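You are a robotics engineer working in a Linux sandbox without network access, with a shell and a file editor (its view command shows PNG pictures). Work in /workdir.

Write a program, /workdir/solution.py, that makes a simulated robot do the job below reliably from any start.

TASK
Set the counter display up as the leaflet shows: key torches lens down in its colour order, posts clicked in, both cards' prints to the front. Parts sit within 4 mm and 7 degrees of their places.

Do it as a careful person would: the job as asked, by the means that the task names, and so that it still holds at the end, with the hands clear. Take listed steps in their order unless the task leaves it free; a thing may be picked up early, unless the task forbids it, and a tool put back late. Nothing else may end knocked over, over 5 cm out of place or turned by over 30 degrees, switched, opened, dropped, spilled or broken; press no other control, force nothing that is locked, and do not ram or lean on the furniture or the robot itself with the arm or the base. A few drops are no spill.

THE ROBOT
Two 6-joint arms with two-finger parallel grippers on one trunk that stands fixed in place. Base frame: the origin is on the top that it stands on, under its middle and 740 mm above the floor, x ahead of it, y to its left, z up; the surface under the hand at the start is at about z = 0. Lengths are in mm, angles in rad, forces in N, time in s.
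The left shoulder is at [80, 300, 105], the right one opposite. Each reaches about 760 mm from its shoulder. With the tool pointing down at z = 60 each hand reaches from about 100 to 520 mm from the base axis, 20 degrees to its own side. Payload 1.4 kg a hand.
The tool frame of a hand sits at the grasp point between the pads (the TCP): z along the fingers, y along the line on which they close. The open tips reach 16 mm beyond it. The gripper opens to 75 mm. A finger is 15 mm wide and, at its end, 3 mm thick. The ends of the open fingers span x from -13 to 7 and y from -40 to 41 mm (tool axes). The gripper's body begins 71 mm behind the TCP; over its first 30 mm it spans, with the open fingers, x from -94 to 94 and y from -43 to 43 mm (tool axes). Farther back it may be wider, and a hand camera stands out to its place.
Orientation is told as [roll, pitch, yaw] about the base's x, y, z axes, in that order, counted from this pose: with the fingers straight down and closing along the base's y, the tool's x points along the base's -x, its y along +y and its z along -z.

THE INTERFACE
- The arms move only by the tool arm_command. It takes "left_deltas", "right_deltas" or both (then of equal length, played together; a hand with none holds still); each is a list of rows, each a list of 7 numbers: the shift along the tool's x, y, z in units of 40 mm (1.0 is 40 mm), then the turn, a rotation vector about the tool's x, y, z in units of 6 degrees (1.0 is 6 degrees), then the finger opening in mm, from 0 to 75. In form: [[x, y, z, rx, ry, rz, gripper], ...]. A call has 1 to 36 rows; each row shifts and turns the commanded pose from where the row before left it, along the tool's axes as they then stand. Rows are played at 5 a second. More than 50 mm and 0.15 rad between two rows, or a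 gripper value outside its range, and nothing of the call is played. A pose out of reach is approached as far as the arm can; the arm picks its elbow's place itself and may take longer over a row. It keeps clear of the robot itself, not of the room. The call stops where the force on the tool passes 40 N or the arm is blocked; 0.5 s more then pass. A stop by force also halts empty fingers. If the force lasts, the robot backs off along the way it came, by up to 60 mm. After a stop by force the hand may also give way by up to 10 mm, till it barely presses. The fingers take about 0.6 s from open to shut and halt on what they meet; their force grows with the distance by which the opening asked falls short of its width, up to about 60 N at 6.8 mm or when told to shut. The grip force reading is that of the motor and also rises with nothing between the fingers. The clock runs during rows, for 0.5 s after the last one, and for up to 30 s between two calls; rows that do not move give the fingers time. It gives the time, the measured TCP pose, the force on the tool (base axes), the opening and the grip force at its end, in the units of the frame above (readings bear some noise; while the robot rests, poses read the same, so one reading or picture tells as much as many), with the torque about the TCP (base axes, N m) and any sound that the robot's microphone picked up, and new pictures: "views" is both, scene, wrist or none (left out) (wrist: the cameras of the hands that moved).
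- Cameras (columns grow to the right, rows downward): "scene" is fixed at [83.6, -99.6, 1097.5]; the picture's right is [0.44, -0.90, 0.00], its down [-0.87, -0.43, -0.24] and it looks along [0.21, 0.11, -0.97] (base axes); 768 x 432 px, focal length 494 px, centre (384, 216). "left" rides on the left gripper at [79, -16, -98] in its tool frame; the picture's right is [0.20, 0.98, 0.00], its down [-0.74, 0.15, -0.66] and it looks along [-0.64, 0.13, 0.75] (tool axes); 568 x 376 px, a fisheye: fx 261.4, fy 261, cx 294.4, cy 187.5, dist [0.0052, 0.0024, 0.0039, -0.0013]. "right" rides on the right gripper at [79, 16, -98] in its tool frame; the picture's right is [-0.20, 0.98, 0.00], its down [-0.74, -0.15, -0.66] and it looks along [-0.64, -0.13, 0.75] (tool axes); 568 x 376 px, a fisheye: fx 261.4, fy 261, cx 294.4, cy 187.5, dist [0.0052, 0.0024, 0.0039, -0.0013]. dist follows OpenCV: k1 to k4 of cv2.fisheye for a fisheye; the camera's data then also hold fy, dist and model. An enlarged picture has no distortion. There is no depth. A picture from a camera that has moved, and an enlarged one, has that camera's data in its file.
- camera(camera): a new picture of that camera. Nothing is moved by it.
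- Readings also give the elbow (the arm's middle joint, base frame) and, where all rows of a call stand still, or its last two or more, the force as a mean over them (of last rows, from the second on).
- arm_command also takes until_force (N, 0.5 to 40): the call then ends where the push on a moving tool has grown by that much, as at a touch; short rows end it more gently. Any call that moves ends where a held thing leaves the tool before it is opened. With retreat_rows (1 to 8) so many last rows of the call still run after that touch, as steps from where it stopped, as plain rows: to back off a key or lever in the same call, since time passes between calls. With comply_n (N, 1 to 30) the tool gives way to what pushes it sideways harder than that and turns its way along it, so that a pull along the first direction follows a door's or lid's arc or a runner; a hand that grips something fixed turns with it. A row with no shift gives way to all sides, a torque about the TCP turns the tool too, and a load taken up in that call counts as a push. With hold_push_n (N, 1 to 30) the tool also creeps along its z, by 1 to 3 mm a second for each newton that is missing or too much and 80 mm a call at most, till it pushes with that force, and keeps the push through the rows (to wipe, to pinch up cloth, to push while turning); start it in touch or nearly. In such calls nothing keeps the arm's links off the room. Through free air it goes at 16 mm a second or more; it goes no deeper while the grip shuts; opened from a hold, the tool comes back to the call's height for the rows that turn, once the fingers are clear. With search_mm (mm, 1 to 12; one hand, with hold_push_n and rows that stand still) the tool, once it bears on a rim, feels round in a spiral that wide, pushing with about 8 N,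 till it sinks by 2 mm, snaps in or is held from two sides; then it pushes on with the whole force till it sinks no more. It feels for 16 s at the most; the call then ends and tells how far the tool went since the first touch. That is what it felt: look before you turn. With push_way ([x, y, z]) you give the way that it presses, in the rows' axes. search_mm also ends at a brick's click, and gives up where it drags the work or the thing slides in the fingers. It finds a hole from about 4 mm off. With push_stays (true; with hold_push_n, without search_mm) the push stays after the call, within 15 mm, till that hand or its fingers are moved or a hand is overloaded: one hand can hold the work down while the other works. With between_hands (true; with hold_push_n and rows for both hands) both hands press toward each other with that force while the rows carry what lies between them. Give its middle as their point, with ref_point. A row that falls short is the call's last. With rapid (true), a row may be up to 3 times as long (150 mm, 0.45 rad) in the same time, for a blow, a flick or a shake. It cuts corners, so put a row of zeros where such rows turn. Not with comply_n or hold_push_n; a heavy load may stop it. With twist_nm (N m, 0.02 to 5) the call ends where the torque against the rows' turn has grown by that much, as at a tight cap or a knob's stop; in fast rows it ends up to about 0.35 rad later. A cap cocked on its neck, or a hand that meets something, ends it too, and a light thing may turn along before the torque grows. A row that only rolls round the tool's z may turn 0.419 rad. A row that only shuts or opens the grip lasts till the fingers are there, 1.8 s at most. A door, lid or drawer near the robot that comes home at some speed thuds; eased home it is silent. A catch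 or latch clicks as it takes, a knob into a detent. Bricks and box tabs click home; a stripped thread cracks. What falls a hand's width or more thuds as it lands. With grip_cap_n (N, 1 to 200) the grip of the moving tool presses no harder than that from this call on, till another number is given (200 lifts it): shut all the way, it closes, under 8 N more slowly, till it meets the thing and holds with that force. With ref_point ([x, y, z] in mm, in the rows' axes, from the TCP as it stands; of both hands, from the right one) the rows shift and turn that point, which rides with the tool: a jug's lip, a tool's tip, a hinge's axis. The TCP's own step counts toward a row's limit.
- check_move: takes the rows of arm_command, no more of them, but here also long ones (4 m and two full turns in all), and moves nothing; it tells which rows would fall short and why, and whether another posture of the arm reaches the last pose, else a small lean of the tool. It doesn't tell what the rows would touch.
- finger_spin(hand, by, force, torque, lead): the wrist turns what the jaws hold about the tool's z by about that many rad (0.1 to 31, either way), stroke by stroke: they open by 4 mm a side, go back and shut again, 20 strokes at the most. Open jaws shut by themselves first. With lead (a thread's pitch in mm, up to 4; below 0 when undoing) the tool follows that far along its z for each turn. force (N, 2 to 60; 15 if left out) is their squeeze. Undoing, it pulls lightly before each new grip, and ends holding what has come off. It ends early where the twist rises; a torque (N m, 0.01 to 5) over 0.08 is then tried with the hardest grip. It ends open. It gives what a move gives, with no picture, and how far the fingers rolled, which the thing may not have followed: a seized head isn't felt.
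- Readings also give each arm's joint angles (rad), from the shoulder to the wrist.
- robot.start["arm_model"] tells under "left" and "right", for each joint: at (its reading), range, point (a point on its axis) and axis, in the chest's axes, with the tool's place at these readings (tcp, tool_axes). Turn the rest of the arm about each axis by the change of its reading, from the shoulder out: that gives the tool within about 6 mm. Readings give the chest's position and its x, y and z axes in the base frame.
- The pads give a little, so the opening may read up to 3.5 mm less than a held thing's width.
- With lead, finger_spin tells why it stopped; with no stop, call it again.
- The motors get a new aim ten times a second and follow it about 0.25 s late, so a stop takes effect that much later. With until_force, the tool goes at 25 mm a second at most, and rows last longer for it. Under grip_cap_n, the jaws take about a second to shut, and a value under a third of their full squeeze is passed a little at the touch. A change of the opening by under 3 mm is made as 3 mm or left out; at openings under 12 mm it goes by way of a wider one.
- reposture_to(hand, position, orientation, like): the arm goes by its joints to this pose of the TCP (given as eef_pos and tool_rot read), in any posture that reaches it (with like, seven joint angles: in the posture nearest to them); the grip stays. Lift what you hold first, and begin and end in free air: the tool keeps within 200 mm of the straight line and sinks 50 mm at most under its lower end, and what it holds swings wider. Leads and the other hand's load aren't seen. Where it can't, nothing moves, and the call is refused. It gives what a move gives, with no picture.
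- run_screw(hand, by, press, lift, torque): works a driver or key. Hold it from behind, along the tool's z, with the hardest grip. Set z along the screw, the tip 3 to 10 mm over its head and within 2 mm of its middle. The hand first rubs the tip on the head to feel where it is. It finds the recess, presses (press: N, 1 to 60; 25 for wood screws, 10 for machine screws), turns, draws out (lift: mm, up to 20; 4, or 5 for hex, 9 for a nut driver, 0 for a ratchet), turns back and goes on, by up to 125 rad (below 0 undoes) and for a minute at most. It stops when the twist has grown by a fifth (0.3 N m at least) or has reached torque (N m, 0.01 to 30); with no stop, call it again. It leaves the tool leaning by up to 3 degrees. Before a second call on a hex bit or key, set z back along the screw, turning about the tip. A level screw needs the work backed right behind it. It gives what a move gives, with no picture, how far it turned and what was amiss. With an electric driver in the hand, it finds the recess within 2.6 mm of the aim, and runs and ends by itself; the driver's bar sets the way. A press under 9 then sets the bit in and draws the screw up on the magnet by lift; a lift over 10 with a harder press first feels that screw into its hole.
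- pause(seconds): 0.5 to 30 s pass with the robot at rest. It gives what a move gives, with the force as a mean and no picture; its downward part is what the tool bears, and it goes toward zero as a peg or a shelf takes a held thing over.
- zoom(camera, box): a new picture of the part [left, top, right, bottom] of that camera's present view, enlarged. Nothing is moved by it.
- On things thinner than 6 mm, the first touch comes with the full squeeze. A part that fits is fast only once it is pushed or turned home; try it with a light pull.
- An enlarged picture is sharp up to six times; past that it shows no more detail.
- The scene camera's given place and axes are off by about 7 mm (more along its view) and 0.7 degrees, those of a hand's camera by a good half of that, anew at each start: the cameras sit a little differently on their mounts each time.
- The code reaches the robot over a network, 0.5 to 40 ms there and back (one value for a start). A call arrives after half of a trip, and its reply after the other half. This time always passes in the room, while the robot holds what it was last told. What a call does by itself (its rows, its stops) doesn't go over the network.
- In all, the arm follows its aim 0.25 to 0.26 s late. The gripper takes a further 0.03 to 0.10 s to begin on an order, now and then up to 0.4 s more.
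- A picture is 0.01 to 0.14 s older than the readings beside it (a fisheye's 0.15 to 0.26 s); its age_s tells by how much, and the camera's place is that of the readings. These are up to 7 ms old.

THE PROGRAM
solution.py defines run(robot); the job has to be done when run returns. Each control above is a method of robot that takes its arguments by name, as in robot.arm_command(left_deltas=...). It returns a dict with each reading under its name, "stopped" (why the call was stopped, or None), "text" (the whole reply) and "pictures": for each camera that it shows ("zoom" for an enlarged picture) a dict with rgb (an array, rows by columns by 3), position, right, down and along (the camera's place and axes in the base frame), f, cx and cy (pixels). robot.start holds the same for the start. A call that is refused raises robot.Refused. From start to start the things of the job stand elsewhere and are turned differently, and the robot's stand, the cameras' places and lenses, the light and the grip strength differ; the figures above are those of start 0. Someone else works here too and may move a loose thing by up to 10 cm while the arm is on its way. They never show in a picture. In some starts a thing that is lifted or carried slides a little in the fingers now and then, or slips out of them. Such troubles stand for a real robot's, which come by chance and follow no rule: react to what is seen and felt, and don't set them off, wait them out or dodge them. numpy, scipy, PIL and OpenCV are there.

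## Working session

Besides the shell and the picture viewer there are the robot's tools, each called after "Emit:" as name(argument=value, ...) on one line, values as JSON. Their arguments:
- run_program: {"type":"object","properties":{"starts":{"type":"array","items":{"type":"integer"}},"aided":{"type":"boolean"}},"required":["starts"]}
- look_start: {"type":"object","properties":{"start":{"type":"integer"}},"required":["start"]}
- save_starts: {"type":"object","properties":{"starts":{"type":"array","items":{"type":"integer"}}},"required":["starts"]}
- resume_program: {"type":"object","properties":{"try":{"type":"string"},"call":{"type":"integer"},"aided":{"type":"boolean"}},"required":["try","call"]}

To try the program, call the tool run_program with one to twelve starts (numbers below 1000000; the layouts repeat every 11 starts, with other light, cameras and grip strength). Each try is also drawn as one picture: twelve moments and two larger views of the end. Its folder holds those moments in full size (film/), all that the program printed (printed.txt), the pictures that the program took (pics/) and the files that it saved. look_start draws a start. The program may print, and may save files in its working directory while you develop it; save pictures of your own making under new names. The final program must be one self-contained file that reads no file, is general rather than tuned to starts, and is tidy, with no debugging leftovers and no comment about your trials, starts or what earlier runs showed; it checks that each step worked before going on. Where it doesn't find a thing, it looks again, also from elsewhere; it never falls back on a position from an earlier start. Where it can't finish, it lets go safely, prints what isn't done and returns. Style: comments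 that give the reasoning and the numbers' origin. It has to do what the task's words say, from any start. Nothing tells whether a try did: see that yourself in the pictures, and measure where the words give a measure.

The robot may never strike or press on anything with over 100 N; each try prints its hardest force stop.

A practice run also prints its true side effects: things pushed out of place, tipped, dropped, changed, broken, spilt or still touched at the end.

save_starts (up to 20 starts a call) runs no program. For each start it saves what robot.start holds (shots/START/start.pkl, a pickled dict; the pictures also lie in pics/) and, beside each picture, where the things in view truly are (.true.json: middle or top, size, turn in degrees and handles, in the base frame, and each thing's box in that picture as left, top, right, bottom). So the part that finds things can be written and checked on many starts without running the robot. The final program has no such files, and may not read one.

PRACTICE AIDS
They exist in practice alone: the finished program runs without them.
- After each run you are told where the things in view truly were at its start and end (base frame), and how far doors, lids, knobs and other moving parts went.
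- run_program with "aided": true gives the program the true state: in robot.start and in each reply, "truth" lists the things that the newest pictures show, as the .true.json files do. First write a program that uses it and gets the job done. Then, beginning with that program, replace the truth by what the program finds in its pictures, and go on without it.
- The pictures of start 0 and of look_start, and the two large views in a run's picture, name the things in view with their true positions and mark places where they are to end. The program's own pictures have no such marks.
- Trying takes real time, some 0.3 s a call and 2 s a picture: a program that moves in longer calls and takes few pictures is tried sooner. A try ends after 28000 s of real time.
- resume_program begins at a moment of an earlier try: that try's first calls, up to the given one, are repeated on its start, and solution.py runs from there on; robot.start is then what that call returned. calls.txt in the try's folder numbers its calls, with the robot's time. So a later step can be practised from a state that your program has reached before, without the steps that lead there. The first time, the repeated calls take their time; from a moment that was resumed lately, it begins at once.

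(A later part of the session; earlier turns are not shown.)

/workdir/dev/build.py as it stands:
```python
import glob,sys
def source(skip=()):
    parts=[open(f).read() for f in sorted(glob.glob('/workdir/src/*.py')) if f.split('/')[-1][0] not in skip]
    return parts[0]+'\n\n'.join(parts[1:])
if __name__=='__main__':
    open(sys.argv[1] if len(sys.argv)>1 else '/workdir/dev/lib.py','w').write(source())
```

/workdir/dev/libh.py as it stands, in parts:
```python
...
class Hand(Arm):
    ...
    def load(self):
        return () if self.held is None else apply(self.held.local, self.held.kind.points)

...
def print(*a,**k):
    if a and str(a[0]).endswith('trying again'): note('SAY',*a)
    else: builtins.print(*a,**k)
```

```bash
cd /workdir && cat src/j_skill.py
```

```text
# ----------------------------------------------------------------------------
# Taking, handing over and setting in
# ----------------------------------------------------------------------------
def novelty(along, used):
    """How much some ways of looking differ from those already used, up to 1."""
    return np.min([np.ones(len(along))] + [norm(along - way, axis=1) for way in used], 0)


class Worker(Cell):
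    def confirm(self, hand, thing):
        """Looks whether a thing, and what it stands on, is still where the plan has it."""
        loose, before = thing.stack[0], thing.pose
        if self.in_sight(hand, loose) > 0.15:
            group = [member for member in self.group(loose) if not member.shape.smooth or member is loose]
            view = self.close_view(hand, group, 20)
            # If one of the parts on it is amiss, it still shows by itself.
            if not (self.follow(view, group) or len(group) > 1 and self.follow(view, [loose])):
                if loose.parent is None:
                    self.lose(loose)
                raise Trouble(f"the {loose.name} is not where it was")
        distance, angle = apart(before, thing.pose)
        if distance > 15 or angle > 12 * DEG:
            raise Trouble(f"the {loose.name} has moved")

    def look_over(self, things, least=0.0):
        """Looks from ever new places till each thing is made out where it should be, three times at the most.
        One that was twice in sight and never made out counts as lost. Returns those that were made out."""
        looks, made_out, used = dict.fromkeys(things, 0), set(), []

        def favour(along):
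            # The display's rows and the cards show best from the front or the back.
            frontal = np.abs(along @ things[0].stack[0].pose[:3, 1]) if things[0].seat else 0.5
            return (0.5 + frontal) * novelty(along, used)

        for _ in range(8):
            pending = [thing for thing in looks if looks[thing] < 3]
            if not pending:
                break
            points = np.array([(*thing.centre[:2], apply(thing.pose, thing.shape.box)[:, 2].max()) for thing in pending])
            hand = self.move_to_see(self.free_hands(), points, np.ones(len(points)), (170, 380), favour)
            used.append(hand.camera.pose[:3, 2])
            if things[0].seat:
                self.confirm(hand, things[0].stack[0])
            for thing in pending:
                # A card that is seen edge on tells nothing, nor does a part that is far off.
                sides, sight = np.ptp(thing.shape.box, axis=0), hand.camera.pose[:3, 3] - thing.centre
                breadth = np.abs(unit(sight) @ thing.pose[:3, :3]) @ (sides.min() / sides)
                if self.in_sight(hand, thing) > 0.35 and breadth > 0.25 and norm(sight) < 520:
                    looks[thing] += 1
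                    if self.follow(self.close_view(hand, [thing]), [thing], least):
                        made_out.add(thing)
                        looks[thing] += 3 * (thing.seat is None or all(np.less(thing.seat.miss(thing), (3, 5 * DEG))))
        missing = [thing for thing in things if looks[thing] > 1 and thing not in made_out]
        for thing in missing:
            thing.fell |= thing.seat is not None
            self.lose(thing)
        if missing:
            raise Trouble("not seen in its place: " + ", ".join(thing.name for thing in missing))
        return made_out

    def tell_ends(self, thing):
        """The outline of a post or a card is much the same either way up, so after a fall a hand looks at a side that
        shows the groove, the print or the cut corners. Tells whether it is the other way round than it was believed."""
        flip, used, lead = shift(z=thing.shape.box[-1, 2]) @ turn(y=np.pi), [], 0.0

        def favour(along):
            return np.max([-along @ thing.pose[:3, :3] @ front for front in thing.kind.fronts], 0) * novelty(along, used) - 0.2

        while thing.fell and thing.kind.fronts and len(used) < 3 and abs(lead) < 0.1:
            points = apply(thing.pose, thing.shape.centre + 0.7 * (thing.shape.box - thing.shape.centre))
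            try:
                hand = self.move_to_see(self.free_hands(), points, np.ones(len(points)), (150, 400), favour)
            except NoWay:
                break
            used.append(hand.camera.pose[:3, 2])
            view, matches = self.close_view(hand, [thing], 20), []
            for _ in range(2):
                P = self.belief.P.copy()
                for frame in (thing, self.left, self.right):
                    frame.doubt(P, 1)
                matches.append(Fit(view, [thing], P).seek().match)
                thing.turn_over(flip)
            # The right way round it meets 0.85 of its edges or more; the wrong way 0.15 to 0.4 fewer, or 0.05 to 0.1
            # fewer on a card's bare back.
            lead += (matches[1] - matches[0]) * (max(matches) > 0.75)
        if lead > 0.07:
            thing.turn_over(flip)
        return lead > 0.07

    def find(self, things, failures):
        """Seeks those that are not known. What has fallen may lie in so many ways that it has to show in a second
        view too; if it does not, it is sought on round where it fell."""
        fallen = {thing: self.lost[thing] for thing in things if thing.fell and not thing.known}
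        self.search(things, hands_first=failures % 2 == 0 and failures > 0)
        for thing, zone in fallen.items():
            with contextlib.suppress(Trouble):
                self.tell_ends(thing)
                if self.look_over([thing], BEYOND_CHANCE - 0.1 - 0.04 * failures):
                    continue
            thing.found, self.lost[thing] = False, zone
            raise Trouble(f"what was taken for the {thing.name} does not show in a second view")

    def look_in_hand(self, hand, spun=False):
        """Tells whether the held thing shows where it is believed. With spun, its turn about its own axis is taken
        from this view alone: the pads leave an oval body up to 5 degrees askew, which shows only from close by."""
        thing, view = hand.held, self.close_view(hand, [hand.held])
        seen = self.follow(view, [thing])
        if seen and spun:
            P = self.belief.P.copy()
            P[thing.part, thing.part] += thing.covariance(SPUN, thing.pose)
            fit = Fit(view, [thing], P).seek()
            if fit.match > 0.85:
                # The torch's model fits best when it is turned 1.5 degrees more than the torch.
                thing.home = thing.home @ turn(z=(fit.x - self.belief.x)[thing.part][5] - 1.5 * DEG)
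        return seen

    def grip(self, hand, thing, grasp):
        """Comes to a grasp in stages, with a look at each, and shuts the fingers on the thing."""
        (tool, width, opening, _), seat = grasp, thing.seat
        q, obstacles = hand.posture(thing.pose @ tool)[None], Obstacles(self.fixed_blocks() + self.thing_blocks([thing]))
        opening = max((opening, released(width)), key=lambda opening: min(hand.clearance(q, obstacles, opening, True)[0], 3))
        way = hand.way_out(thing.pose @ tool, opening)
        hand.travel(hand.posture(moved(thing.pose @ tool, way)), opening)
        self.confirm(hand, thing)
        hand.settle(moved(thing.pose @ tool, 0.5 * way), 1.5)
        view = self.close_view(hand, [thing])
        if not self.follow(view, thing.stack):
            self.confirm(hand, thing)
        if len(thing.stack) > 1:
            self.follow(view, [thing])
        edgewise = thing.kind in (HEADER, PRICE) and width > 10
        try:
            # In free air a hand misses by 6 mm at the first go and by 2 mm at the second.
            for _ in range(2):
                hand.settle(thing.pose @ tool, 0.8, tries=2)
                if apart(hand.pose, thing.pose @ tool)[0] > 6:
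                    raise Trouble(f"the fingers meet something on their way to the {thing.name}")
            if edgewise:
                # A card's edges are thinner than the heights are known, so the fingertips go down on what it lies on.
                hand.glide(thing.pose @ shift(y=5 * np.sign(tool[1, 2]) - apply(tool, TIP * Z)[1]) @ tool, pace=3, free=False)
            slip = to_vector(inv(hand.pose) @ thing.pose @ tool)
            # A card is pinched only lightly from edge to edge, lest it buckle.
            hand.jaws(0, 18 if edgewise else thing.kind.squeeze)
            # The pads give, so the opening reads up to 3.5 mm under the width.
            if not max(width - 5, 0.6) < hand.opening < width + 2.5:
                raise Trouble(f"the fingers shut to {hand.opening:.0f} mm on the {thing.name}, not to {width:.0f} mm")
        except Trouble:
            # Fingers that stayed round the thing would take it along unawares.
            hand.droop[:] = 0
            hand.glide(hand.pose, free=False)
            hand.jaws(opening)
            hand.glide(moved(hand.pose, way))
            if self.other(hand).held is not thing:
                # A neighbour may have rolled or been moved into the way.
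                near = [other for other in self.things if other.found and other.parent is None and norm(other.centre - thing.centre) < 150]
                self.look_over([thing] + [other for other in near if other is not thing and other.kind not in (LEAFLET, RACK, BASE)])
            raise
        self.origins.setdefault(thing, thing.pose)
        # The pads have centred the thing and turned it flat against them.
        thing.put(hand.pose @ from_vector(slip * (1, 0, 1, 0, 1, 0)) @ inv(tool), SLID / 3, SLID, hand, hand.pose)
        hand.hold(thing)
        hand.failures, hand.seats = 0, {seat} - {None}

    def take(self, hand, thing, grasp):
        rise = thing.seat.depth + 15 if thing.seat else 30
        self.grip(hand, thing, grasp)
        hand.glide(moved(hand.pose, rise * Z), pace=8)
        self.look_in_hand(hand)

    def let_go(self, hand):
        """Opens and draws back. The command is first set to where the hand is, so that it does not spring."""
        opening = released(hand.held_width + 1)
        hand.held = None
        hand.glide(hand.pose, free=False)
        hand.jaws(opening)
        hand.back_out()

    def hand_over(self, giver, pose, grasp):
        thing = giver.held
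        giver.travel(giver.posture(pose @ inv(thing.local)))
        self.look_in_hand(giver)
        giver.settle(pose @ inv(thing.local), 2)
        taker = self.other(giver)
        self.grip(taker, thing, grasp)
        self.let_go(giver)
        self.look_in_hand(taker)

    def second_eye(self, hand, points, final, rays):
        """Brings the other hand's camera to look across these rays of sight, along which depth is judged poorly.
        Failing that, the scene camera (None) may have a free view."""

        def favour(along):
            # A white part shows better against the table than against the wall.
            across = np.min([norm(np.cross(along, ray), axis=1) for ray in rays], 0)
            return (across - 0.3) * (1 - 0.6 * along[:, 2].clip(-0.4, 0))

        for distances in ((170, 340), (340, 560)):
            try:
                return [self.move_to_see([self.other(hand)], points, np.ones(len(points)), distances, favour, hand.blocks(final))]
            except NoWay:
                continue
        return [None] if self.in_sight(None, hand.held) > 0.5 else []

    def sight(self, eyes, thing, seat, points):
        """Pictures that show a thing and its seat together. For each in which the thing is made out, tells by
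        how much it corrected the thing's place over the seat."""
        corrections = []
        for eye in eyes:
            before = inv(seat.pose) @ thing.pose
            view = self.view(eye, np.vstack([points, apply(thing.pose, thing.shape.box)]))
            self.follow(view, seat.parent.stack + list(seat.guides))
            if self.follow(view, [thing]):
                corrections.append(apart(before, inv(seat.pose) @ thing.pose)[0])
        return corrections

    def lower(self, hand, seat, twin, eyes, points, offset):
        """Lines the held thing up over the seat's mouth and lowers it. Tells whether it went all the way down."""
        thing = hand.held

        def tool(height, aside=np.zeros(3)):
            return moved(seat.pose @ shift(*offset, height) @ twin @ inv(thing.local), aside)

        def left():
            return seat.offset(thing)[2]

        for look, (gap, near) in enumerate([(6, 1.2)] + 3 * [(3, 0.6)]):
            hand.settle(tool(seat.depth + gap), near, thing.local[:3, 3])
            corrections = self.sight(eyes, thing, seat, points)
            if not corrections:
                raise Trouble(f"the {thing.name} can't be made out in the hand")
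            if look and max(corrections) < 3:
                break
        else:
            raise Trouble(f"the pictures disagree on where the {thing.name} is")
        hand.settle(tool(seat.depth + 2), 0.5, thing.local[:3, 3])
        for height in np.arange(seat.depth - 6, 0, -15):
            hand.glide(tool(height), pace=5, free=False)
            if left() > height + 5:
                return False
        # The soft arm presses with some 0.4 N for each mm of overshoot; a small circle helps the chamfers.
        for over, radius in ((2, 0), (5, 0), (5, 1.5)):
            for angle in range(0, 361 if radius else 1, 90):
                hand.glide(tool(-over, radius * level(angle)), pace=5, free=False)
                if left() < seat.catch + 1.3:
                    return True
        # What has passed the mouth this far has met the bottom, and was believed a little too high.
        return left() < seat.catch + min(4, 0.3 * seat.depth)

    def set_in(self, hand, seat, twin):
        thing = hand.held
        hand.seats.add(seat)
        hovers = hand.posture(moved(seat.pose @ twin @ inv(thing.local), np.outer(seat.depth + np.array([40, 30, 20, 12]), Z)))
        hand.travel(hovers[np.minimum(leeway(hovers), 0.08).argmax()])
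        self.confirm(hand, seat.parent)
        self.look_in_hand(hand, thing.shape.smooth)
        if self.tell_ends(thing):
            raise Trouble(f"the {thing.name} is upside down in the hand")
        (x, y, _), top = thing.shape.box[-1], seat.depth
        points = apply(seat.pose, box((-x - 12, x + 12), (-y - 12, y + 12), (top - 5, top + 15)))
        hand.settle(seat.pose @ shift(z=top + 10) @ twin @ inv(thing.local), 2, thing.local[:3, 3])
        mouth = apply(seat.pose, box((-x, 0, x), (-y, 0, y), (top + 2, top + 15)))
        rays, self.snapped = [unit(mouth.mean(0) - hand.camera.pose[:3, 3])], False
        hand.failures += 1  # till it lets go
        # The chamfers catch 2 mm. A miss is first looked at from elsewhere, then tried beside the place shown.
        for offset in [(0, 0), (0, 0)] + [(2.5, 0), (0, 2.5), (-2.5, 0), (0, -2.5)] * (hand.failures > 1):
            if not any(offset):
                eyes = self.second_eye(hand, mouth, hand.posture(seat.pose @ twin @ inv(thing.local)), rays) + [hand]
                rays.append(unit(mouth.mean(0) - self.other(hand).camera.pose[:3, 3]))
            went_in = False
            try:
                went_in = self.lower(hand, seat, twin, eyes, points, offset)
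            finally:
                if not (went_in or hand.slipped):
                    hand.glide(moved(hand.pose, max(top + 8 - seat.offset(thing)[2], 5) * Z), pace=6, free=False)
            if went_in:
                break
        else:
            raise Trouble(f"the {thing.name} does not go into its seat")
        self.release_in(hand, seat)
        if not self.sight(eyes, thing, seat, points):
            self.look_over([thing])

    def release_in(self, hand, seat):
        """Presses the held thing home if the seat has a catch, and leaves it there."""
        thing = hand.held
        if seat.catch:
            self.press_home(hand, seat)
        seat.receive(thing)
        self.let_go(hand)

    def press_home(self, hand, seat):
        """Presses ever harder till the catch is heard. Friction takes a fifth, so the last try is just under 40 N."""
        q, point = hand.q.copy(), hand.held.centre
        hand.jaws(0, 60)
        with contextlib.suppress(Trouble):
            # The robot keeps the arms apart by their commands, which lie far off while one presses.
            hand.make_room(np.array([hand.pressing(q, point, force) for force in (20, 30, 40)]), hand.opening)
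        with contextlib.suppress(Trouble):
            for force in np.unique(np.minimum((16, 24, 32, 40, 46), hand.strength(q, point))):
                if not self.snapped:
                    hand.press(q, point, force)
        seat.clicked = self.snapped
        with contextlib.suppress(Trouble):
            hand.press(q, point, 2)

    def press_anew(self, thing, whim):
        """Takes a part that has not clicked in by the grasp in which a hand presses hardest."""
        plan, seat = Plan(self, thing, whim), thing.seat
        costs = {hand: plan.picking(hand) + 3 * plan.weakness(hand, [thing.pose])[0] for hand in self.hands.values()}
        hand = min(costs, key=lambda hand: costs[hand].min())
        if np.isinf(costs[hand].min()):
            raise NoWay(f"no grasp reaches the {thing.name}")
        self.snapped = False
        self.grip(hand, thing, plan.grasps[costs[hand].argmin()])
        self.release_in(hand, seat)

    def lay_down(self, hand, pose):
        thing = hand.held
        hand.travel(hand.posture(moved(pose @ inv(thing.local), 35 * Z)))
        self.look_in_hand(hand)
        hand.settle(moved(pose @ inv(thing.local), 6 * Z), 1.5)
        self.put_down(hand, pose)

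    def put_down(self, hand, pose):
        thing = hand.held
        hand.glide(moved(pose @ inv(thing.local), -2.5 * Z), pace=4, free=False)
        thing.put(on_table(*thing.pose[:2, 3], yaw_of(thing.pose @ inv(pose))) @ shift(*-pose[:2, 3]) @ pose, NUDGED, NUDGED)
        self.let_go(hand)
        self.confirm(hand, thing)

    def fell_into(self, seat, thing):
        """Looks whether a thing that was lost over a seat sits in it."""
        if norm(seat.offset(thing)[:2]) < 120:
            seat.receive(thing)
            with contextlib.suppress(Trouble):
                if thing in self.look_over([thing]) and all(np.less(seat.miss(thing), (5, 12 * DEG))):
                    # A step that rides on its seat's low rim looks much like one that sits in it, so it is set in anew.
                    thing.seat = None if thing.kind in STEPS else seat
                    return True
        return False

    def shed(self, hand):
        """Sets a thing that hangs in the fingers in an unknown way down on a free place, by touch, and lets it go."""
        thing = hand.held
        hand.glide(moved(hand.pose, 40 * Z))
        # What is caught again hangs lower than it did.
        thing.put(moved(thing.pose, -25 * Z), SLID, SLID, hand, hand.pose)
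        x, y, yaw = self.random.normal(0, (150, 200, 0.5), (800, 3)).T
        lowest = min(apply(hand.pose, hand.load())[:, 2].min(), hand.pose[2, 3] - 25)
        tools = shift(*hand.pose[:2, 3]) @ on_table(x, y, yaw) @ shift(*-hand.pose[:2, 3], 25 - lowest) @ hand.pose
        q, blocks = hand.posture(np.array([tools, moved(tools, -50 * Z)])), self.fixed_blocks() + self.thing_blocks([thing])
        costs = shortfall(leeway(q).min(0), 0.03, 0.2) + np.hypot(x, y) / 100
        costs += shortfall(hand.clearance(np.nan_to_num(q[1]), Obstacles(blocks, -np.inf), 75), 10, 30)
        costs += 3 * shortfall(room(thing.kind, moved(tools @ thing.local, -25 * Z), blocks), 20, 100)
        if not np.isfinite(costs.min()):
            raise NoWay(f"no place to set the {thing.name} down")
        tool = tools[costs.argmin()]
        hand.travel(q[0, costs.argmin()])
        hand.settle(tool, 3)
        for depth in np.arange(8, min(tool[2, 3] - TIP - 4, 70), 8):
            hand.glide(moved(tool, -depth * Z), pace=4, free=False)
            if hand.pose[2, 3] > tool[2, 3] - depth + 5:
                break
        hand.held, thing.fell = None, True
        self.lose(thing)
        hand.glide(hand.pose, free=False)
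        hand.jaws(75)
        hand.glide(moved(hand.pose, 50 * Z), pace=10)

    def after_slip(self, hand):
        """The fingers may have caught the thing again. If not, it is sought round that place, but first in a seat under it."""
        thing, hand.held = hand.held, None
        seated = any(norm(seat.offset(thing)[:2]) < 10 and seat.offset(thing)[2] < seat.depth for seat in hand.seats)
        with contextlib.suppress(Trouble):
            hand.command([hand.aim] * 3)  # time for empty fingers to shut
            if hand.opening > 0.6 and not seated:
                hand.hold(thing)
                if not self.look_in_hand(hand):
                    self.shed(hand)
                return
        hand.held, thing.fell = None, True
        with contextlib.suppress(Trouble):
            hand.jaws(released(hand.held_width))
        if not any(self.fell_into(seat, thing) for seat in hand.seats):
            self.lose(thing)

    def recover(self, trouble):
        """After a trouble the arms are trusted less, and what has slipped is seen to."""
        print(f"{trouble}; trying again")
        for hand in self.hands.values():
            hand.doubt(self.belief.P, 0.0 if isinstance(trouble, NoWay) else 0.5)
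            if hand.held is not None and hand.slipped:
                self.after_slip(hand)

    def put_all_down(self):
        """Lays whatever a hand holds on the nearest free place."""
        for hand in self.hands.values():
            thing = hand.held
            if thing is None:
                continue
            rests = self.random.choice(thing.kind.rests, 1200)
            x, y, yaw = self.random.normal(size=(3, 1200)) * self.random.uniform(0, 1, 1200) * [[150], [200], [1.5]]
            # If the fingertips reach beyond its underside, it has to drop the last few mm.
            drops = self.random.choice((0, 0, 0, 5, 12), 1200)
            poses = on_table(thing.pose[0, 3] + x, thing.pose[1, 3] + y, yaw_of(thing.pose @ inv(rests)) + yaw) @ rests
            poses = moved(poses, np.outer(drops, Z))
            plan = Plan(self, thing)
            costs = plan.leaving(hand, poses)[:, -1] + shortfall(room(thing.kind, poses, plan.blocks), 3, 30)
            costs += np.hypot(x, y) / 50 + np.abs(yaw) + 3 * drops - 5 * rests[:, 2, :3] @ thing.pose[2, :3]
            if not np.isfinite(costs.min()):
                raise NoWay(f"no place to lay the {thing.name} down")
            self.lay_down(hand, poses[costs.argmin()])

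    def start_afresh(self, thing):
        """A part that keeps failing may not lie in the hand as it is believed to: it is laid down and made out anew.
        One that can't be taken where it fell may not be there at all, so it is sought elsewhere first."""
        if thing.parent is None:
            self.mirages.append((thing.kind, thing.centre))
        with contextlib.suppress(Trouble):
            if isinstance(thing.parent, Hand) and not self.look_in_hand(thing.parent):
                self.shed(thing.parent)
            self.put_all_down()
            thing.fell = True
            self.lose(thing)

    def bring(self, thing, seat):
        """Takes one planned step after another, till the thing is seen to sit in its seat or five of them have failed."""
        for step_count in range(30):
            try:
                self.find([part for part in self.things if not part.found], thing.troubles)
                # What has clicked in, or carries other parts, or is shut in by them, is not taken out again.
                bound = seat.clicked or any(len(self.group(part)) > 1 for part in (thing, *seat.guides))
                if seat.holds(thing, 3, 5) or (thing.seat is seat and bound):
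                    return
                if any(hand.held not in (None, thing) for hand in self.hands.values()):
                    self.put_all_down()
                if thing.seat is seat and seat.catch:
                    self.tell_ends(thing)
                if thing.seat is seat and seat.catch and thing.pose[2, 2] > 0:
                    self.press_anew(thing, 0.7 * step_count)
                    continue
                hand, step, *details = Plan(self, thing, 0.7 * thing.troubles).next_step(seat)
                if step == "take":
                    self.take(hand, thing, *details)
                else:
                    {"set in": self.set_in, "hand over": self.hand_over, "lay down": self.lay_down}[step](hand, *details)
            except Trouble as trouble:
                thing.troubles += 1
                self.recover(trouble)
                if thing.troubles % 5 == 0:
                    # A card is hard to get off the table again.
                    held, loose = isinstance(thing.parent, Hand), thing.found and thing.parent is None
                    if held and thing.kind not in (HEADER, PRICE) or loose and thing.fell:
                        self.start_afresh(thing)
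                    break
        raise Trouble(f"the {thing.name} could not be brought to its place")

    def level_way(self, hand, thing, tool, goal):
        """The height and poses by which a tray goes to a goal: it slides if it can, else it goes low over the parts."""
        obstacles = Obstacles(self.fixed_blocks() + self.thing_blocks([thing]), -np.inf)
        line = hand.frames_at(np.linspace(*hand.posture(np.array([thing.pose, goal]) @ tool), 25))[6] @ inv(tool)
        line = on_table(line[:, 0, 3], line[:, 1, 3], yaw_of(line))
        outward = np.sin(np.linspace(0, np.pi, 25))[:, None] * unit((line[:, :3, 3] - hand.local[:3, 3]) * (1, 1, 0))
        # The rack is held far from its centre of mass, so it can only slide. The way may bow round what is in it.
        for bow, height in itertools.product((0, -50, 50, -100), (0, 48, 72) if thing.kind is BASE else (0,)):
            way = moved(line, bow * outward)
            q = hand.posture(moved(way @ tool, height * Z))
            if leeway(q).min() > 0.02:
                gaps, ramp = hand.clearance(q, obstacles, 30, load=apply(inv(tool), thing.kind.points)), np.arange(25) / 2 - 1
                # Close to an end the way needs no more room than the end itself has.
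                if (gaps > np.clip(np.minimum(gaps[0] + ramp, gaps[-1] + ramp[::-1]), 3 + height / 6, 8 + height / 6)).all():
                    return height, way
        return None

    def best_move(self, thing, poses, costs, whim):
        """The cheapest move to one of these poses: (cost, hand, grasp, goal, level way or None)."""
        plan, best = Plan(self, thing, whim), (np.inf, None, None, None, None)
        poses, costs = poses[np.isfinite(costs)], costs[np.isfinite(costs)]
        for hand in self.hands.values():
            picking = plan.picking(hand)
            plan.costs[hand][np.isinf(picking)] = np.inf
            total, barred = picking + plan.leaving(hand, poses) + costs[:, None], np.zeros(len(picking))
            for _ in range(min(60, np.isfinite(total).sum())):
                # A grasp whose ways turn out to be barred gives place to the others.
                k, g = np.unravel_index((total + 0.2 * barred).argmin(), total.shape)
                cost, total[k, g] = total[k, g], np.inf
                if cost >= best[0]:
                    break
                if thing.kind not in (BASE, RACK):
                    best = (cost, hand, plan.grasps[g], poses[k], None)
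                elif (way := self.level_way(hand, thing, plan.tools[g], poses[k])) and cost + way[0] / 50 < best[0]:
                    best = (cost + way[0] / 50, hand, plan.grasps[g], poses[k], way)
                barred[g] += 1
        return best

    def move(self, thing, hand, grasp, goal, level_way):
        if hand is None:
            raise NoWay(f"no way to move the {thing.name}")
        if level_way is None:
            self.take(hand, thing, grasp)
            self.lay_down(hand, goal)
            return
        height, way = level_way
        self.other(hand).park()
        self.grip(hand, thing, grasp)
        if height:
            hand.settle(moved(way[0] @ inv(thing.local), height * Z), 3, tries=3)
            self.look_in_hand(hand)
        hand.trace(hand.posture(moved(way @ inv(thing.local), (height + 1) * Z)))
        hand.settle(moved(goal @ inv(thing.local), (height > 0) * 10 * Z), 4, tries=2)
        hand.droop[:] = 0
        self.put_down(hand, goal)

    def clear_away(self, thing, wanted, whim):
        """Lays a part elsewhere, turned much as it is, since the blocks in wanted need its place."""
        x, y, yaw = self.random.uniform((130, self.side_wall + 150, -0.6), (480, self.far_left - 100, 0.6), (1200, 3)).T
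        poses = on_table(x, y, yaw) @ shift(*-thing.centre[:2]) @ thing.pose
        costs = shortfall(room(thing.kind, poses, self.fixed_blocks() + self.thing_blocks([thing])), 20, 55)
        costs += shortfall(room(thing.kind, poses, wanted), 60, 110) + np.hypot(x - thing.centre[0], y - thing.centre[1]) / 150
        self.move(thing, *self.best_move(thing, poses, costs, whim)[1:])
```

```bash
cd /workdir && cat src/k_job.py; cat dev/x_all.py; cat dev/mk.py
```

```text
# ----------------------------------------------------------------------------
# The job
# ----------------------------------------------------------------------------
class Job(Worker):
    def __init__(self, robot):
        super().__init__(robot)
        self.leaflet, self.rack, self.base = self.add(LEAFLET), self.add(RACK), self.add(BASE)
        self.tall_step, self.low_step = self.add(TALL_STEP), self.add(LOW_STEP)
        self.torches = [self.add(kind) for kind in 2 * list(TORCHES.values())]
        self.caps = [self.add(CAP), self.add(CAP)]
        self.posts, self.header, self.price = [self.add(POST), self.add(POST)], self.add(HEADER), self.add(PRICE)
        for thing, x, y, depth in ((self.posts[0], -100, 0, 20), (self.posts[1], 100, 0, 20), (self.header, 0, 52, 14), (self.price, 0, 0, 10)):
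            # The posts stand upright on their feet; a card may lean by 5 degrees in its slot.
            foot, leaning = shift(x, y, RACK_TOP), np.array([1, 1, 1, 1 if x else 2, 1, 1])
            thing.put(foot, spread(0.3, 0.05, 0.4, 0.2) * leaning, spread(0.5, 0.3, 1.3, 0.5) * leaning, self.rack, foot)
            thing.seat = Seat(self.rack, thing.home, depth)
        self.order, self.places = None, []

    def survey(self):
        for hand in self.hands.values():
            hand.rise()
            self.calibrate(hand)
            hand.park()
        loose = [thing for thing in self.things if thing.parent is None]
        unsure = [self.low_step, self.tall_step] + self.torches + self.caps
        self.find_all(loose)
        for hand in self.hands.values():
            self.orient(hand)
        # A print may pass for a small part when it is seen from one place, but hardly from a second one.
        for _ in range(3):
            with contextlib.suppress(Trouble):
                self.look_over(unsure)
            unsure = [thing for thing in unsure if not thing.known]
            self.mirages += [(thing.kind, thing.centre) for thing in unsure]
            self.find_all(loose)
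        self.mirages.clear()

    def find_all(self, things):
        self.search(things)
        # Other work begins some way to the left of the job's things.
        self.far_left = max(self.leaflet.centre[1] + 420, max(thing.centre[1] for thing in things) + 130)

    def read_leaflet(self):
        readings, hand = [], None
        for attempt in range(12):
            order = colour_order(self.close_view(hand, [Fixture(LEAFLET.sketch, self.leaflet.pose)], 25), self.leaflet)
            if order and order in readings:
                self.order = order
                self.places = self.seats()
                return
            readings.append(order)
            if attempt % 4 == 3:
                self.lose(self.leaflet)
                self.search([self.leaflet])
            points, inward = apply(self.leaflet.pose, LEAFLET_DISCS), (self.leaflet.pose @ LEAFLET_LEAN)[:3, 1]
            with contextlib.suppress(NoWay):
                hand = self.move_to_see(self.hands.values(), points, np.ones(8), (200, 450), lambda along: along @ inward)
                self.wide_view(hand)
        raise Trouble("the leaflet's colours could not be read twice alike")

    def base_costs(self, poses, foot, small):
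        """What the base costs at these poses: for the work of the arm with that foot, and for want of room.

        An arm reaches all seats well with the base 320 mm off and turned 65 degrees from facing it: the fingers
        have to lean along the header card to get high enough, and the wrist leans outward much better than aside."""
        out = poses[:, :3, 3] - foot
        facing = np.arccos((unit(out) * poses[:, :3, 1]).sum(1).clip(-1, 1)) / DEG
        work = ((norm(out, axis=1) - 320) / 40) ** 2 + ((facing - 65) / 12) ** 2
        work += ((-np.sign(foot[1]) * np.arctan2(out[:, 1], out[:, 0]) / DEG - 20) / 25) ** 2
        # The hand leans toward the same end of the header card at the rack as at the base.
        at_rack = unit(self.rack.pose[:3, 3] - foot) @ self.rack.pose[:3, 0]
        work += 20 * np.minimum(0, (unit(out) * poses[:, :3, 0]).sum(1) * at_rack) ** 2
        # The hand needs room round the display. A part nearer than 40 mm is cleared away, at a price.
        crowding = shortfall(room(BASE, poses, self.thing_blocks([self.base] + small)), 25, 130)
        crowding += shortfall(room(BASE, poses, self.fixed_blocks()), 15, 50)
        gaps = np.array([room(BASE, poses, thing.blocks()) for thing in small])
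        return work, crowding + np.minimum(shortfall(gaps, 40, 75), 4).sum(0)

    def place_base(self):
        """Brings the base to a good place for the arm that is nearer to the rack."""
        foot = min((hand.local[:3, 3] for hand in self.hands.values()), key=lambda foot: norm(foot - self.rack.centre))
        random, n = self.random, 1500
        reach, bearing = random.normal(325, 50, n), -np.sign(foot[1]) * random.uniform(-20, 75, n) * DEG
        yaws = bearing + (random.choice((-1, 1), n) * random.normal(65, 16, n) - 90) * DEG
        places = on_table(foot[0] + reach * np.cos(bearing), foot[1] + reach * np.sin(bearing), yaws)
        small = [self.low_step, self.tall_step] + self.torches + self.caps
        for attempt in range(12):
            try:
                self.put_all_down()
                self.search([self.base] + small)
                work, crowding = self.base_costs(places, foot, small)
                # One grasp may not turn the base far enough, so a place may also serve as a stage on the way.
                onward = np.where(np.cos(yaws[:, None] - yaws) > 0.6, work + crowding, np.inf).min(1) + 4 + attempt
                costs = np.minimum(work + crowding, onward + crowding / 2)
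                cost, *move = self.best_move(self.base, places, costs, 0.2 * attempt)
                here = np.sum(self.base_costs(self.base.pose[None], foot, small))
                stay = not cost < here - 1.5 - 0.5 * attempt
                goals = [self.base.pose if stay else move[2]]
                if stay and here > costs.min() + 10 and attempt < 6:
                    # It has to stay in a poor place, so it is hemmed in: the way to the best place is cleared.
                    goals += [between(self.base.pose, places[costs.argmin()], share) for share in (0.33, 0.67, 1)]
                in_the_way = [thing for thing in small if room(BASE, np.array(goals), thing.blocks()).min() < 40]
                if in_the_way:
                    wanted = [b for goal in goals for b in placed(goal, BASE.blocks)]
                    self.clear_away(random.choice(in_the_way), wanted, 0.2 * attempt)
                elif stay:
                    return
                else:
                    self.move(self.base, *move)
            except Trouble as trouble:
                self.recover(trouble)

    def seats(self):
        """The seats in the leaflet's order, each with the parts that fit it."""
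        # The low step goes first: beside the tall one there would be no room for a finger.
        seats = [(Seat(self.base, shift(0, y, BASE_TOP), 4.8), [step]) for step, y in ((self.low_step, -29.1), (self.tall_step, 20.9))]
        for (step, x), colour in zip(itertools.product((self.tall_step, self.low_step), CUPS), self.order):
            seats.append((Seat(step, shift(x, 0, step.shape.box[-1, 2] - CUP_DEPTH), CUP_DEPTH),
                          [torch for torch in self.torches if torch.kind is TORCHES[colour]]))
        sockets = [Seat(self.base, shift(x, 59.05, BASE_TOP), 20, catch=2) for x in (-100, 100)]
        seats += [(socket, [post]) for socket, post in zip(sockets, self.posts)]
        seats.append((Seat(self.base, shift(0, 59.05, BASE_TOP + GROOVE_FOOT), POST_LENGTH - GROOVE_FOOT, self.posts), [self.header]))
        seats += [(Seat(post, shift(z=POST_LENGTH - CAP_DEPTH), CAP_DEPTH), self.caps) for post in self.posts]
        return seats + [(Seat(self.base, shift(0, -63.2, BASE_TOP), 9.7), [self.price])]

    def fill(self, seat, parts):
        free = [part for part in parts if part.seat is seat] or [part for part in parts if part.seat is None or part.parent is self.rack]
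        part = min(free, key=lambda part: norm(part.centre - seat.pose[:3, 3]) - 1000 * isinstance(part.parent, Hand))
        if part in (self.header, self.price) and part.parent is self.rack:
            self.draw_rack_near()
        self.bring(part, seat)

    def draw_rack_near(self):
        """A card is taken with the fingers in its plane, which shortens the reach; if need be the rack is drawn nearer."""
        seats = {parts[0]: seat for seat, parts in self.places if parts[0] in (self.header, self.price)}
        for attempt in range(5):
            try:
                self.put_all_down()
                self.search([self.rack])
                x, y, yaw = self.random.normal((-50, 0, 0), (50, 50, 0.35), (800, 3)).T
                places = shift(*self.rack.pose[:2, 3]) @ on_table(x, y, yaw) @ turn(z=yaw_of(self.rack.pose))
                costs = np.zeros(len(places) + 1)
                for other in [other for other in seats if other.parent is self.rack]:
                    plan = Plan(self, other, without=[self.rack])
                    plan.aim_for(seats[other])
                    poses = np.array([self.rack.pose, *places]) @ other.local
                    # A grasp in which the card can't be set in still leaves the dearer way by the other hand.
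                    costs += np.min([(plan.taking(hand, poses) + np.minimum(plan.finish[hand], 25)).min(1)
                                     for hand in self.hands.values()], 0)
                if costs[0] < min(costs.min() + 5, 14 + 8 * attempt):
                    break
                gaps = room(RACK, places, self.fixed_blocks() + self.thing_blocks([self.rack]))
                costs = costs[1:] + shortfall(gaps, 12, 50) + np.hypot(x, y) / 50 + np.abs(yaw) * 3
                self.move(self.rack, *self.best_move(self.rack, places, costs, 0.7 * attempt)[1:])
            except Trouble as trouble:
                self.recover(trouble)

    def return_rack(self):
        if self.rack not in self.origins:
            return
        home = self.origins[self.rack]
        for attempt in range(6):
            try:
                self.put_all_down()
                self.search([self.rack])
                distance, angle = apart(self.rack.pose, home)
                if distance < 25 and angle < 12 * DEG:
                    return
                x, y, yaw = self.random.normal(0, (8, 8, 0.05), (100, 3)).T
                self.move(self.rack, *self.best_move(self.rack, home @ on_table(x, y, yaw), np.hypot(x, y) / 5, 0.7 * attempt)[1:])
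            except Trouble as trouble:
                self.recover(trouble)
        raise Trouble("the rack is not back in its place")

    def undone(self, places, distance=4, angle=7):
        return [parts[0].name for seat, parts in places if not any(seat.holds(part, distance, angle) for part in parts)]

    def complete(self, places):
        """Fills the seats in their order, then looks them all over, since a finger may have brushed an earlier part.
        It also looks when a part keeps failing: an earlier one may be out of its seat and in the way."""
        for _ in range(5):
            try:
                for seat, parts in places:
                    self.fill(seat, parts)
            except Trouble as trouble:
                self.recover(trouble)
            try:
                self.look_over([part for seat, parts in places for part in parts if part.seat is seat and part.known])
                if not self.undone(places, 3, 5):
                    return
            except Trouble as trouble:
                self.recover(trouble)
        if self.undone(places, 10, 20):
            raise Trouble("a part keeps failing, and the next ones would be in its way")

    def work(self):
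        self.survey()
        self.read_leaflet()
        self.place_base()
        # The steps are looked over while they can still be taken, and the torches before the posts bar the way to them.
        self.complete(self.places[:2])
        self.complete(self.places[:10])
        try:
            self.complete(self.places)
        finally:
            self.return_rack()
        if self.rack in self.origins:
            self.complete(self.places)

    def withdraw(self):
        """Leaves both hands empty and clear of the work."""
        for hand in self.hands.values():
            hand.rest[2] = 1.5  # with the forearm raised so, the fingers end 170 mm higher than the display
        for step in (self.put_all_down, self.left.park, self.right.park):
            for _ in range(3):
                try:
                    step()
                    break
                except Trouble as trouble:
                    self.recover(trouble)


def run(robot):
    job = Job(robot)
    try:
        job.work()
    except Trouble as trouble:
        print(f"Stopped: {trouble}.")
    job.withdraw()
    undone = job.undone(job.places) if job.places else ["all parts"]
    print("Not in place: " + ", ".join(undone) if undone else "The display is set up.")
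_run=run
_init=Job.__init__
def _job_init(s,r): _init(s,r);Dev.cell=s
Job.__init__=_job_init
traced(Job,['survey','read_leaflet','place_base','complete','draw_rack_near','return_rack','withdraw']);traced(Worker,['look_over','put_all_down','shed','after_slip','start_afresh']);traced(Cell,['lose','orient'])
def dump():
    for t in Dev.cell.things: note(t.name,t.known,brief(t.pose),versus(t))
_pb=Job.place_base
def _place_base(s):
    note(s.order);dump();save();note('STATE',Dev.calls);_pb(s);save();note('STATE',Dev.calls)
Job.place_base=_place_base
def run(robot):
    w=Wrapped(robot)
    try:
        if RESUME:
            c=restore(w,RESUME)
            for h in c.hands.values(): [h.__dict__.setdefault(*kv) for kv in(('slipped',False),('missed',set()),('astray',False))]
            for t in c.things: t.__dict__.setdefault('troubles',0)
            if not any(t.seat and t.parent is not c.rack for t in c.things) and not any(h.held for h in c.hands.values()): c.place_base()
            for n in sorted({2,10,STAGES[-1]+1}):
                if STAGES[0]<n<=STAGES[-1]+1: c.complete(c.places[:n])
            if STAGES[-1]==15: c.return_rack();c.withdraw()
            print(c.undone(c.places))
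        else: _run(w)
    except Exception: note(traceback.format_exc());print('exception')
    finally:
        dump();save('end')
        c=Dev.cell
        print('real %.0f s;'%(time.time()-Dev.t0),'misses',' '.join('%.1f/%.0f'%(s.miss(p)[0],s.miss(p)[1]/DEG) for s,ps in c.places for p in ps if p.seat is s))
"""python3 dev/mk.py STAGES [RESUME]: writes solution.py = sources + hooks + dev/x_all.py"""
import sys;sys.path.insert(0,'/workdir/dev')
from build import source
s=source();open('/workdir/dev/lib.py','w').write(s)
h=open('/workdir/dev/hooks.py').read()
open('/workdir/dev/libh.py','w').write(s+'\n\n'+h)
a=sys.argv[1:]
head='STAGES=list(%s)\nRESUME=%r\n'%(a[0] if a else 'range(16)','/workdir/runs/%s/state/%s.pkl'%(a[1],a[2]) if len(a)>1 else None)
open('/workdir/solution.py','w').write(s+'\n\n'+h+'\n\n'+head+open('/workdir/dev/x_all.py').read())
```

```bash
cd /workdir && cat > tmp/acc2.py <<'E'
import pickle,collections
rows=pickle.load(open('/workdir/tmp/acc.pkl','rb'))
print(rows[0])
st=collections.defaultdict(list);out=[]
for g in rows:
    cam=g['key'][1]
    if cam not in('left','right'): continue
    k=(g['run'],cam)
    if g['seen'] and len(g['fits'])==1:
        if len(st[k])>=3: out.append((k,st[k]))
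        st[k]=[]
    elif not g['seen'] and g['best'][2]>50: st[k].append((g['key'][0],g['key'][2][:14]))
for k,v in st.items():
    if len(v)>=3: out.append((k,v))
for k,v in sorted(out,key=lambda o:-len(o[1])): print(k,len(v),len({n for t,n in v}),v[:7])
E
python3 tmp/acc2.py | cut -c1-250 | head -60; grep -n "missed\|astray" src/*.py
```

```text
{'run': '040_start11', 'key': (22, 'right', 'base'), 'fits': [(0.89, 0, 258, 14.5, 2.2)], 'seen': True, 'k': 0, 'best': (0.89, 0, 258, 14.5, 2.2)}
('053_start206', 'left') 43 7 [(64, 'green torch'), (65, 'red torch'), (66, 'red torch'), (78, 'red torch'), (79, 'green torch'), (82, 'red torch'), (88, 'base')]
('041_start24', 'right') 19 1 [(134, 'post'), (136, 'post'), (138, 'post'), (140, 'post'), (142, 'post'), (144, 'post'), (146, 'post')]
('053_start206', 'left') 13 4 [(478, 'yellow torch'), (479, 'green torch'), (481, 'yellow torch'), (482, 'green torch'), (488, 'rack++++'), (489, 'cap'), (504, 'rack++++')]
('051_start194', 'right') 12 3 [(79, 'tall step'), (81, 'tall step'), (83, 'tall step'), (85, 'tall step'), (86, 'tall step'), (89, 'base+'), (89, 'base')]
('053_start206', 'left') 12 5 [(288, 'green torch'), (293, 'green torch'), (298, 'green torch'), (303, 'green torch'), (312, 'green torch'), (316, 'base++'), (317, 'tall step')]
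('041_start31', 'right') 11 2 [(153, 'rack+++'), (154, 'post'), (157, 'post'), (173, 'post'), (175, 'post'), (177, 'post'), (181, 'post')]
('041_start30', 'right') 9 2 [(290, 'post'), (295, 'post'), (299, 'base+'), (300, 'post'), (304, 'base+'), (305, 'post'), (308, 'base+')]
('041_start25', 'right') 6 1 [(124, 'post'), (126, 'post'), (128, 'post'), (130, 'post'), (132, 'post'), (134, 'post')]
('041_start30', 'right') 6 1 [(346, 'post'), (350, 'post'), (358, 'post'), (362, 'post'), (365, 'post'), (368, 'post')]
('041_start24', 'right') 5 1 [(178, 'post'), (182, 'post'), (184, 'post'), (186, 'post'), (188, 'post')]
('041_start28', 'right') 5 2 [(90, 'post'), (91, 'base+++'), (92, 'post'), (93, 'base+++'), (94, 'post')]
('047_start2004', 'right') 5 2 [(118, 'post'), (119, 'rack+++'), (120, 'post'), (121, 'rack+++'), (122, 'post')]
('047_start2005', 'right') 5 2 [(164, 'rack++'), (165, 'header card'), (167, 'header card'), (168, 'rack++'), (169, 'header card')]
('047_start2007', 'right') 5 2 [(131, 'rack+++'), (132, 'post'), (133, 'post'), (134, 'rack+++'), (135, 'post')]
('047_start2010', 'left') 5 1 [(850, 'post'), (852, 'post'), (933, 'post'), (934, 'post'), (935, 'post')]
('053_start206', 'right') 5 3 [(440, 'green torch'), (447, 'green torch'), (449, 'green torch'), (455, 'base++'), (455, 'base')]
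('047_start2011', 'left') 5 2 [(190, 'base'), (192, 'base'), (194, 'base'), (194, 'price card'), (196, 'base')]
('047_start2003', 'left') 4 2 [(78, 'base+'), (79, 'low step'), (82, 'base+'), (83, 'low step')]
('040_start11', 'right') 3 1 [(100, 'tall step'), (107, 'tall step'), (109, 'tall step')]
('041_start24', 'right') 3 1 [(120, 'post'), (122, 'post'), (126, 'post')]
('041_start24', 'right') 3 1 [(192, 'post'), (194, 'post'), (196, 'post')]
('041_start25', 'right') 3 1 [(85, 'post'), (86, 'post'), (96, 'post')]
('041_start25', 'right') 3 1 [(158, 'post'), (160, 'post'), (164, 'post')]
('041_start25', 'right') 3 1 [(168, 'post'), (170, 'post'), (172, 'post')]
('041_start26', 'right') 3 1 [(120, 'post'), (122, 'post'), (124, 'post')]
('041_start27', 'left') 3 2 [(122, 'post'), (123, 'base++++'), (124, 'post')]
('041_start30', 'right') 3 2 [(96, 'post'), (97, 'base+++'), (98, 'post')]
('041_start30', 'right') 3 1 [(382, 'post'), (384, 'post'), (386, 'post')]
('041_start31', 'right') 3 1 [(195, 'post'), (199, 'post'), (202, 'post')]
('047_start2003', 'left') 3 1 [(452, 'header card'), (453, 'header card'), (454, 'header card')]
('047_start2010', 'left') 3 1 [(232, 'post'), (233, 'post'), (234, 'post')]
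('053_start206', 'right') 3 3 [(315, 'green torch'), (318, 'base++'), (318, 'base')]
('053_start214', 'left') 3 1 [(458, 'cap'), (459, 'cap'), (464, 'cap')]
('041_start31', 'right') 3 1 [(222, 'post'), (226, 'post'), (230, 'post')]
src/c_arm.py:94:        self.missed, self.astray = set(), False
src/c_arm.py:115:        self.missed, self.astray = set(), True
src/e_fit.py:243:            missed = np.linalg.eigvals(inv(across.T @ across + 5 * np.eye(2)) @ across[~hits].T @ across[~hits]).real.max()
src/e_fit.py:244:            self.match = min(say @ hits / (len(hits) + 6), 1.1 - missed)
src/h_cell.py:162:                    hand.missed.clear()
src/h_cell.py:174:        hand.missed.add(thing)
src/h_cell.py:175:        if len(hand.missed) == 3:
src/h_cell.py:280:        points, hand.astray = np.array([thing.centre for thing in self.things if thing.known and thing.parent is None]), False
src/h_cell.py:299:        """The chance that a thing at each of these points on the table would have been missed in a view."""
src/h_cell.py:320:                if hand.astray:
src/h_cell.py:347:            missed = 1
src/h_cell.py:351:                missed = np.minimum(missed, self.oversight(hand, view, points))
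src/h_cell.py:353:            weights *= np.sqrt(missed * [missed[norm(points - point, axis=1) < 60].max() for point in points])
```

```bash
cd /workdir && cp -r src keep/src_w21a && python3 dev/mk.py; echo "LIMIT=4200" >> solution.py; python3 -c "import runpy;runpy.run_path('solution.py')" && echo ok; du -sh runs/* | sort -h | tail -5; du -sh runs
```

```text
ok
581M	runs/047_start2004
639M	runs/053_start206
664M	runs/047_start2003
780M	runs/053_start214
1.3G	runs/047_start2010
44G	runs
```

```bash
cd /workdir && for r in 040 041 042 043 044 045 046 048; do for d in runs/${r}_start*; do [ -d $d ] && rm -rf $d/pics $d/views $d/state 2>/dev/null; done; done; ls runs/053_start207; du -sh runs/053_start207/*; du -sh runs; df -h . | tail -1
```

```text
calls.txt
film
film.png
log.txt
look
pics
printed.txt
snap
solution.py
start.pkl
state
20K	runs/053_start207/calls.txt
2.9M	runs/053_start207/film
1.4M	runs/053_start207/film.png
100K	runs/053_start207/log.txt
27M	runs/053_start207/look
130M	runs/053_start207/pics
4.0K	runs/053_start207/printed.txt
226M	runs/053_start207/snap
172K	runs/053_start207/solution.py
2.2M	runs/053_start207/start.pkl
112M	runs/053_start207/state
36G	runs
/dev/vda        252G   37G   45G  46% /
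```

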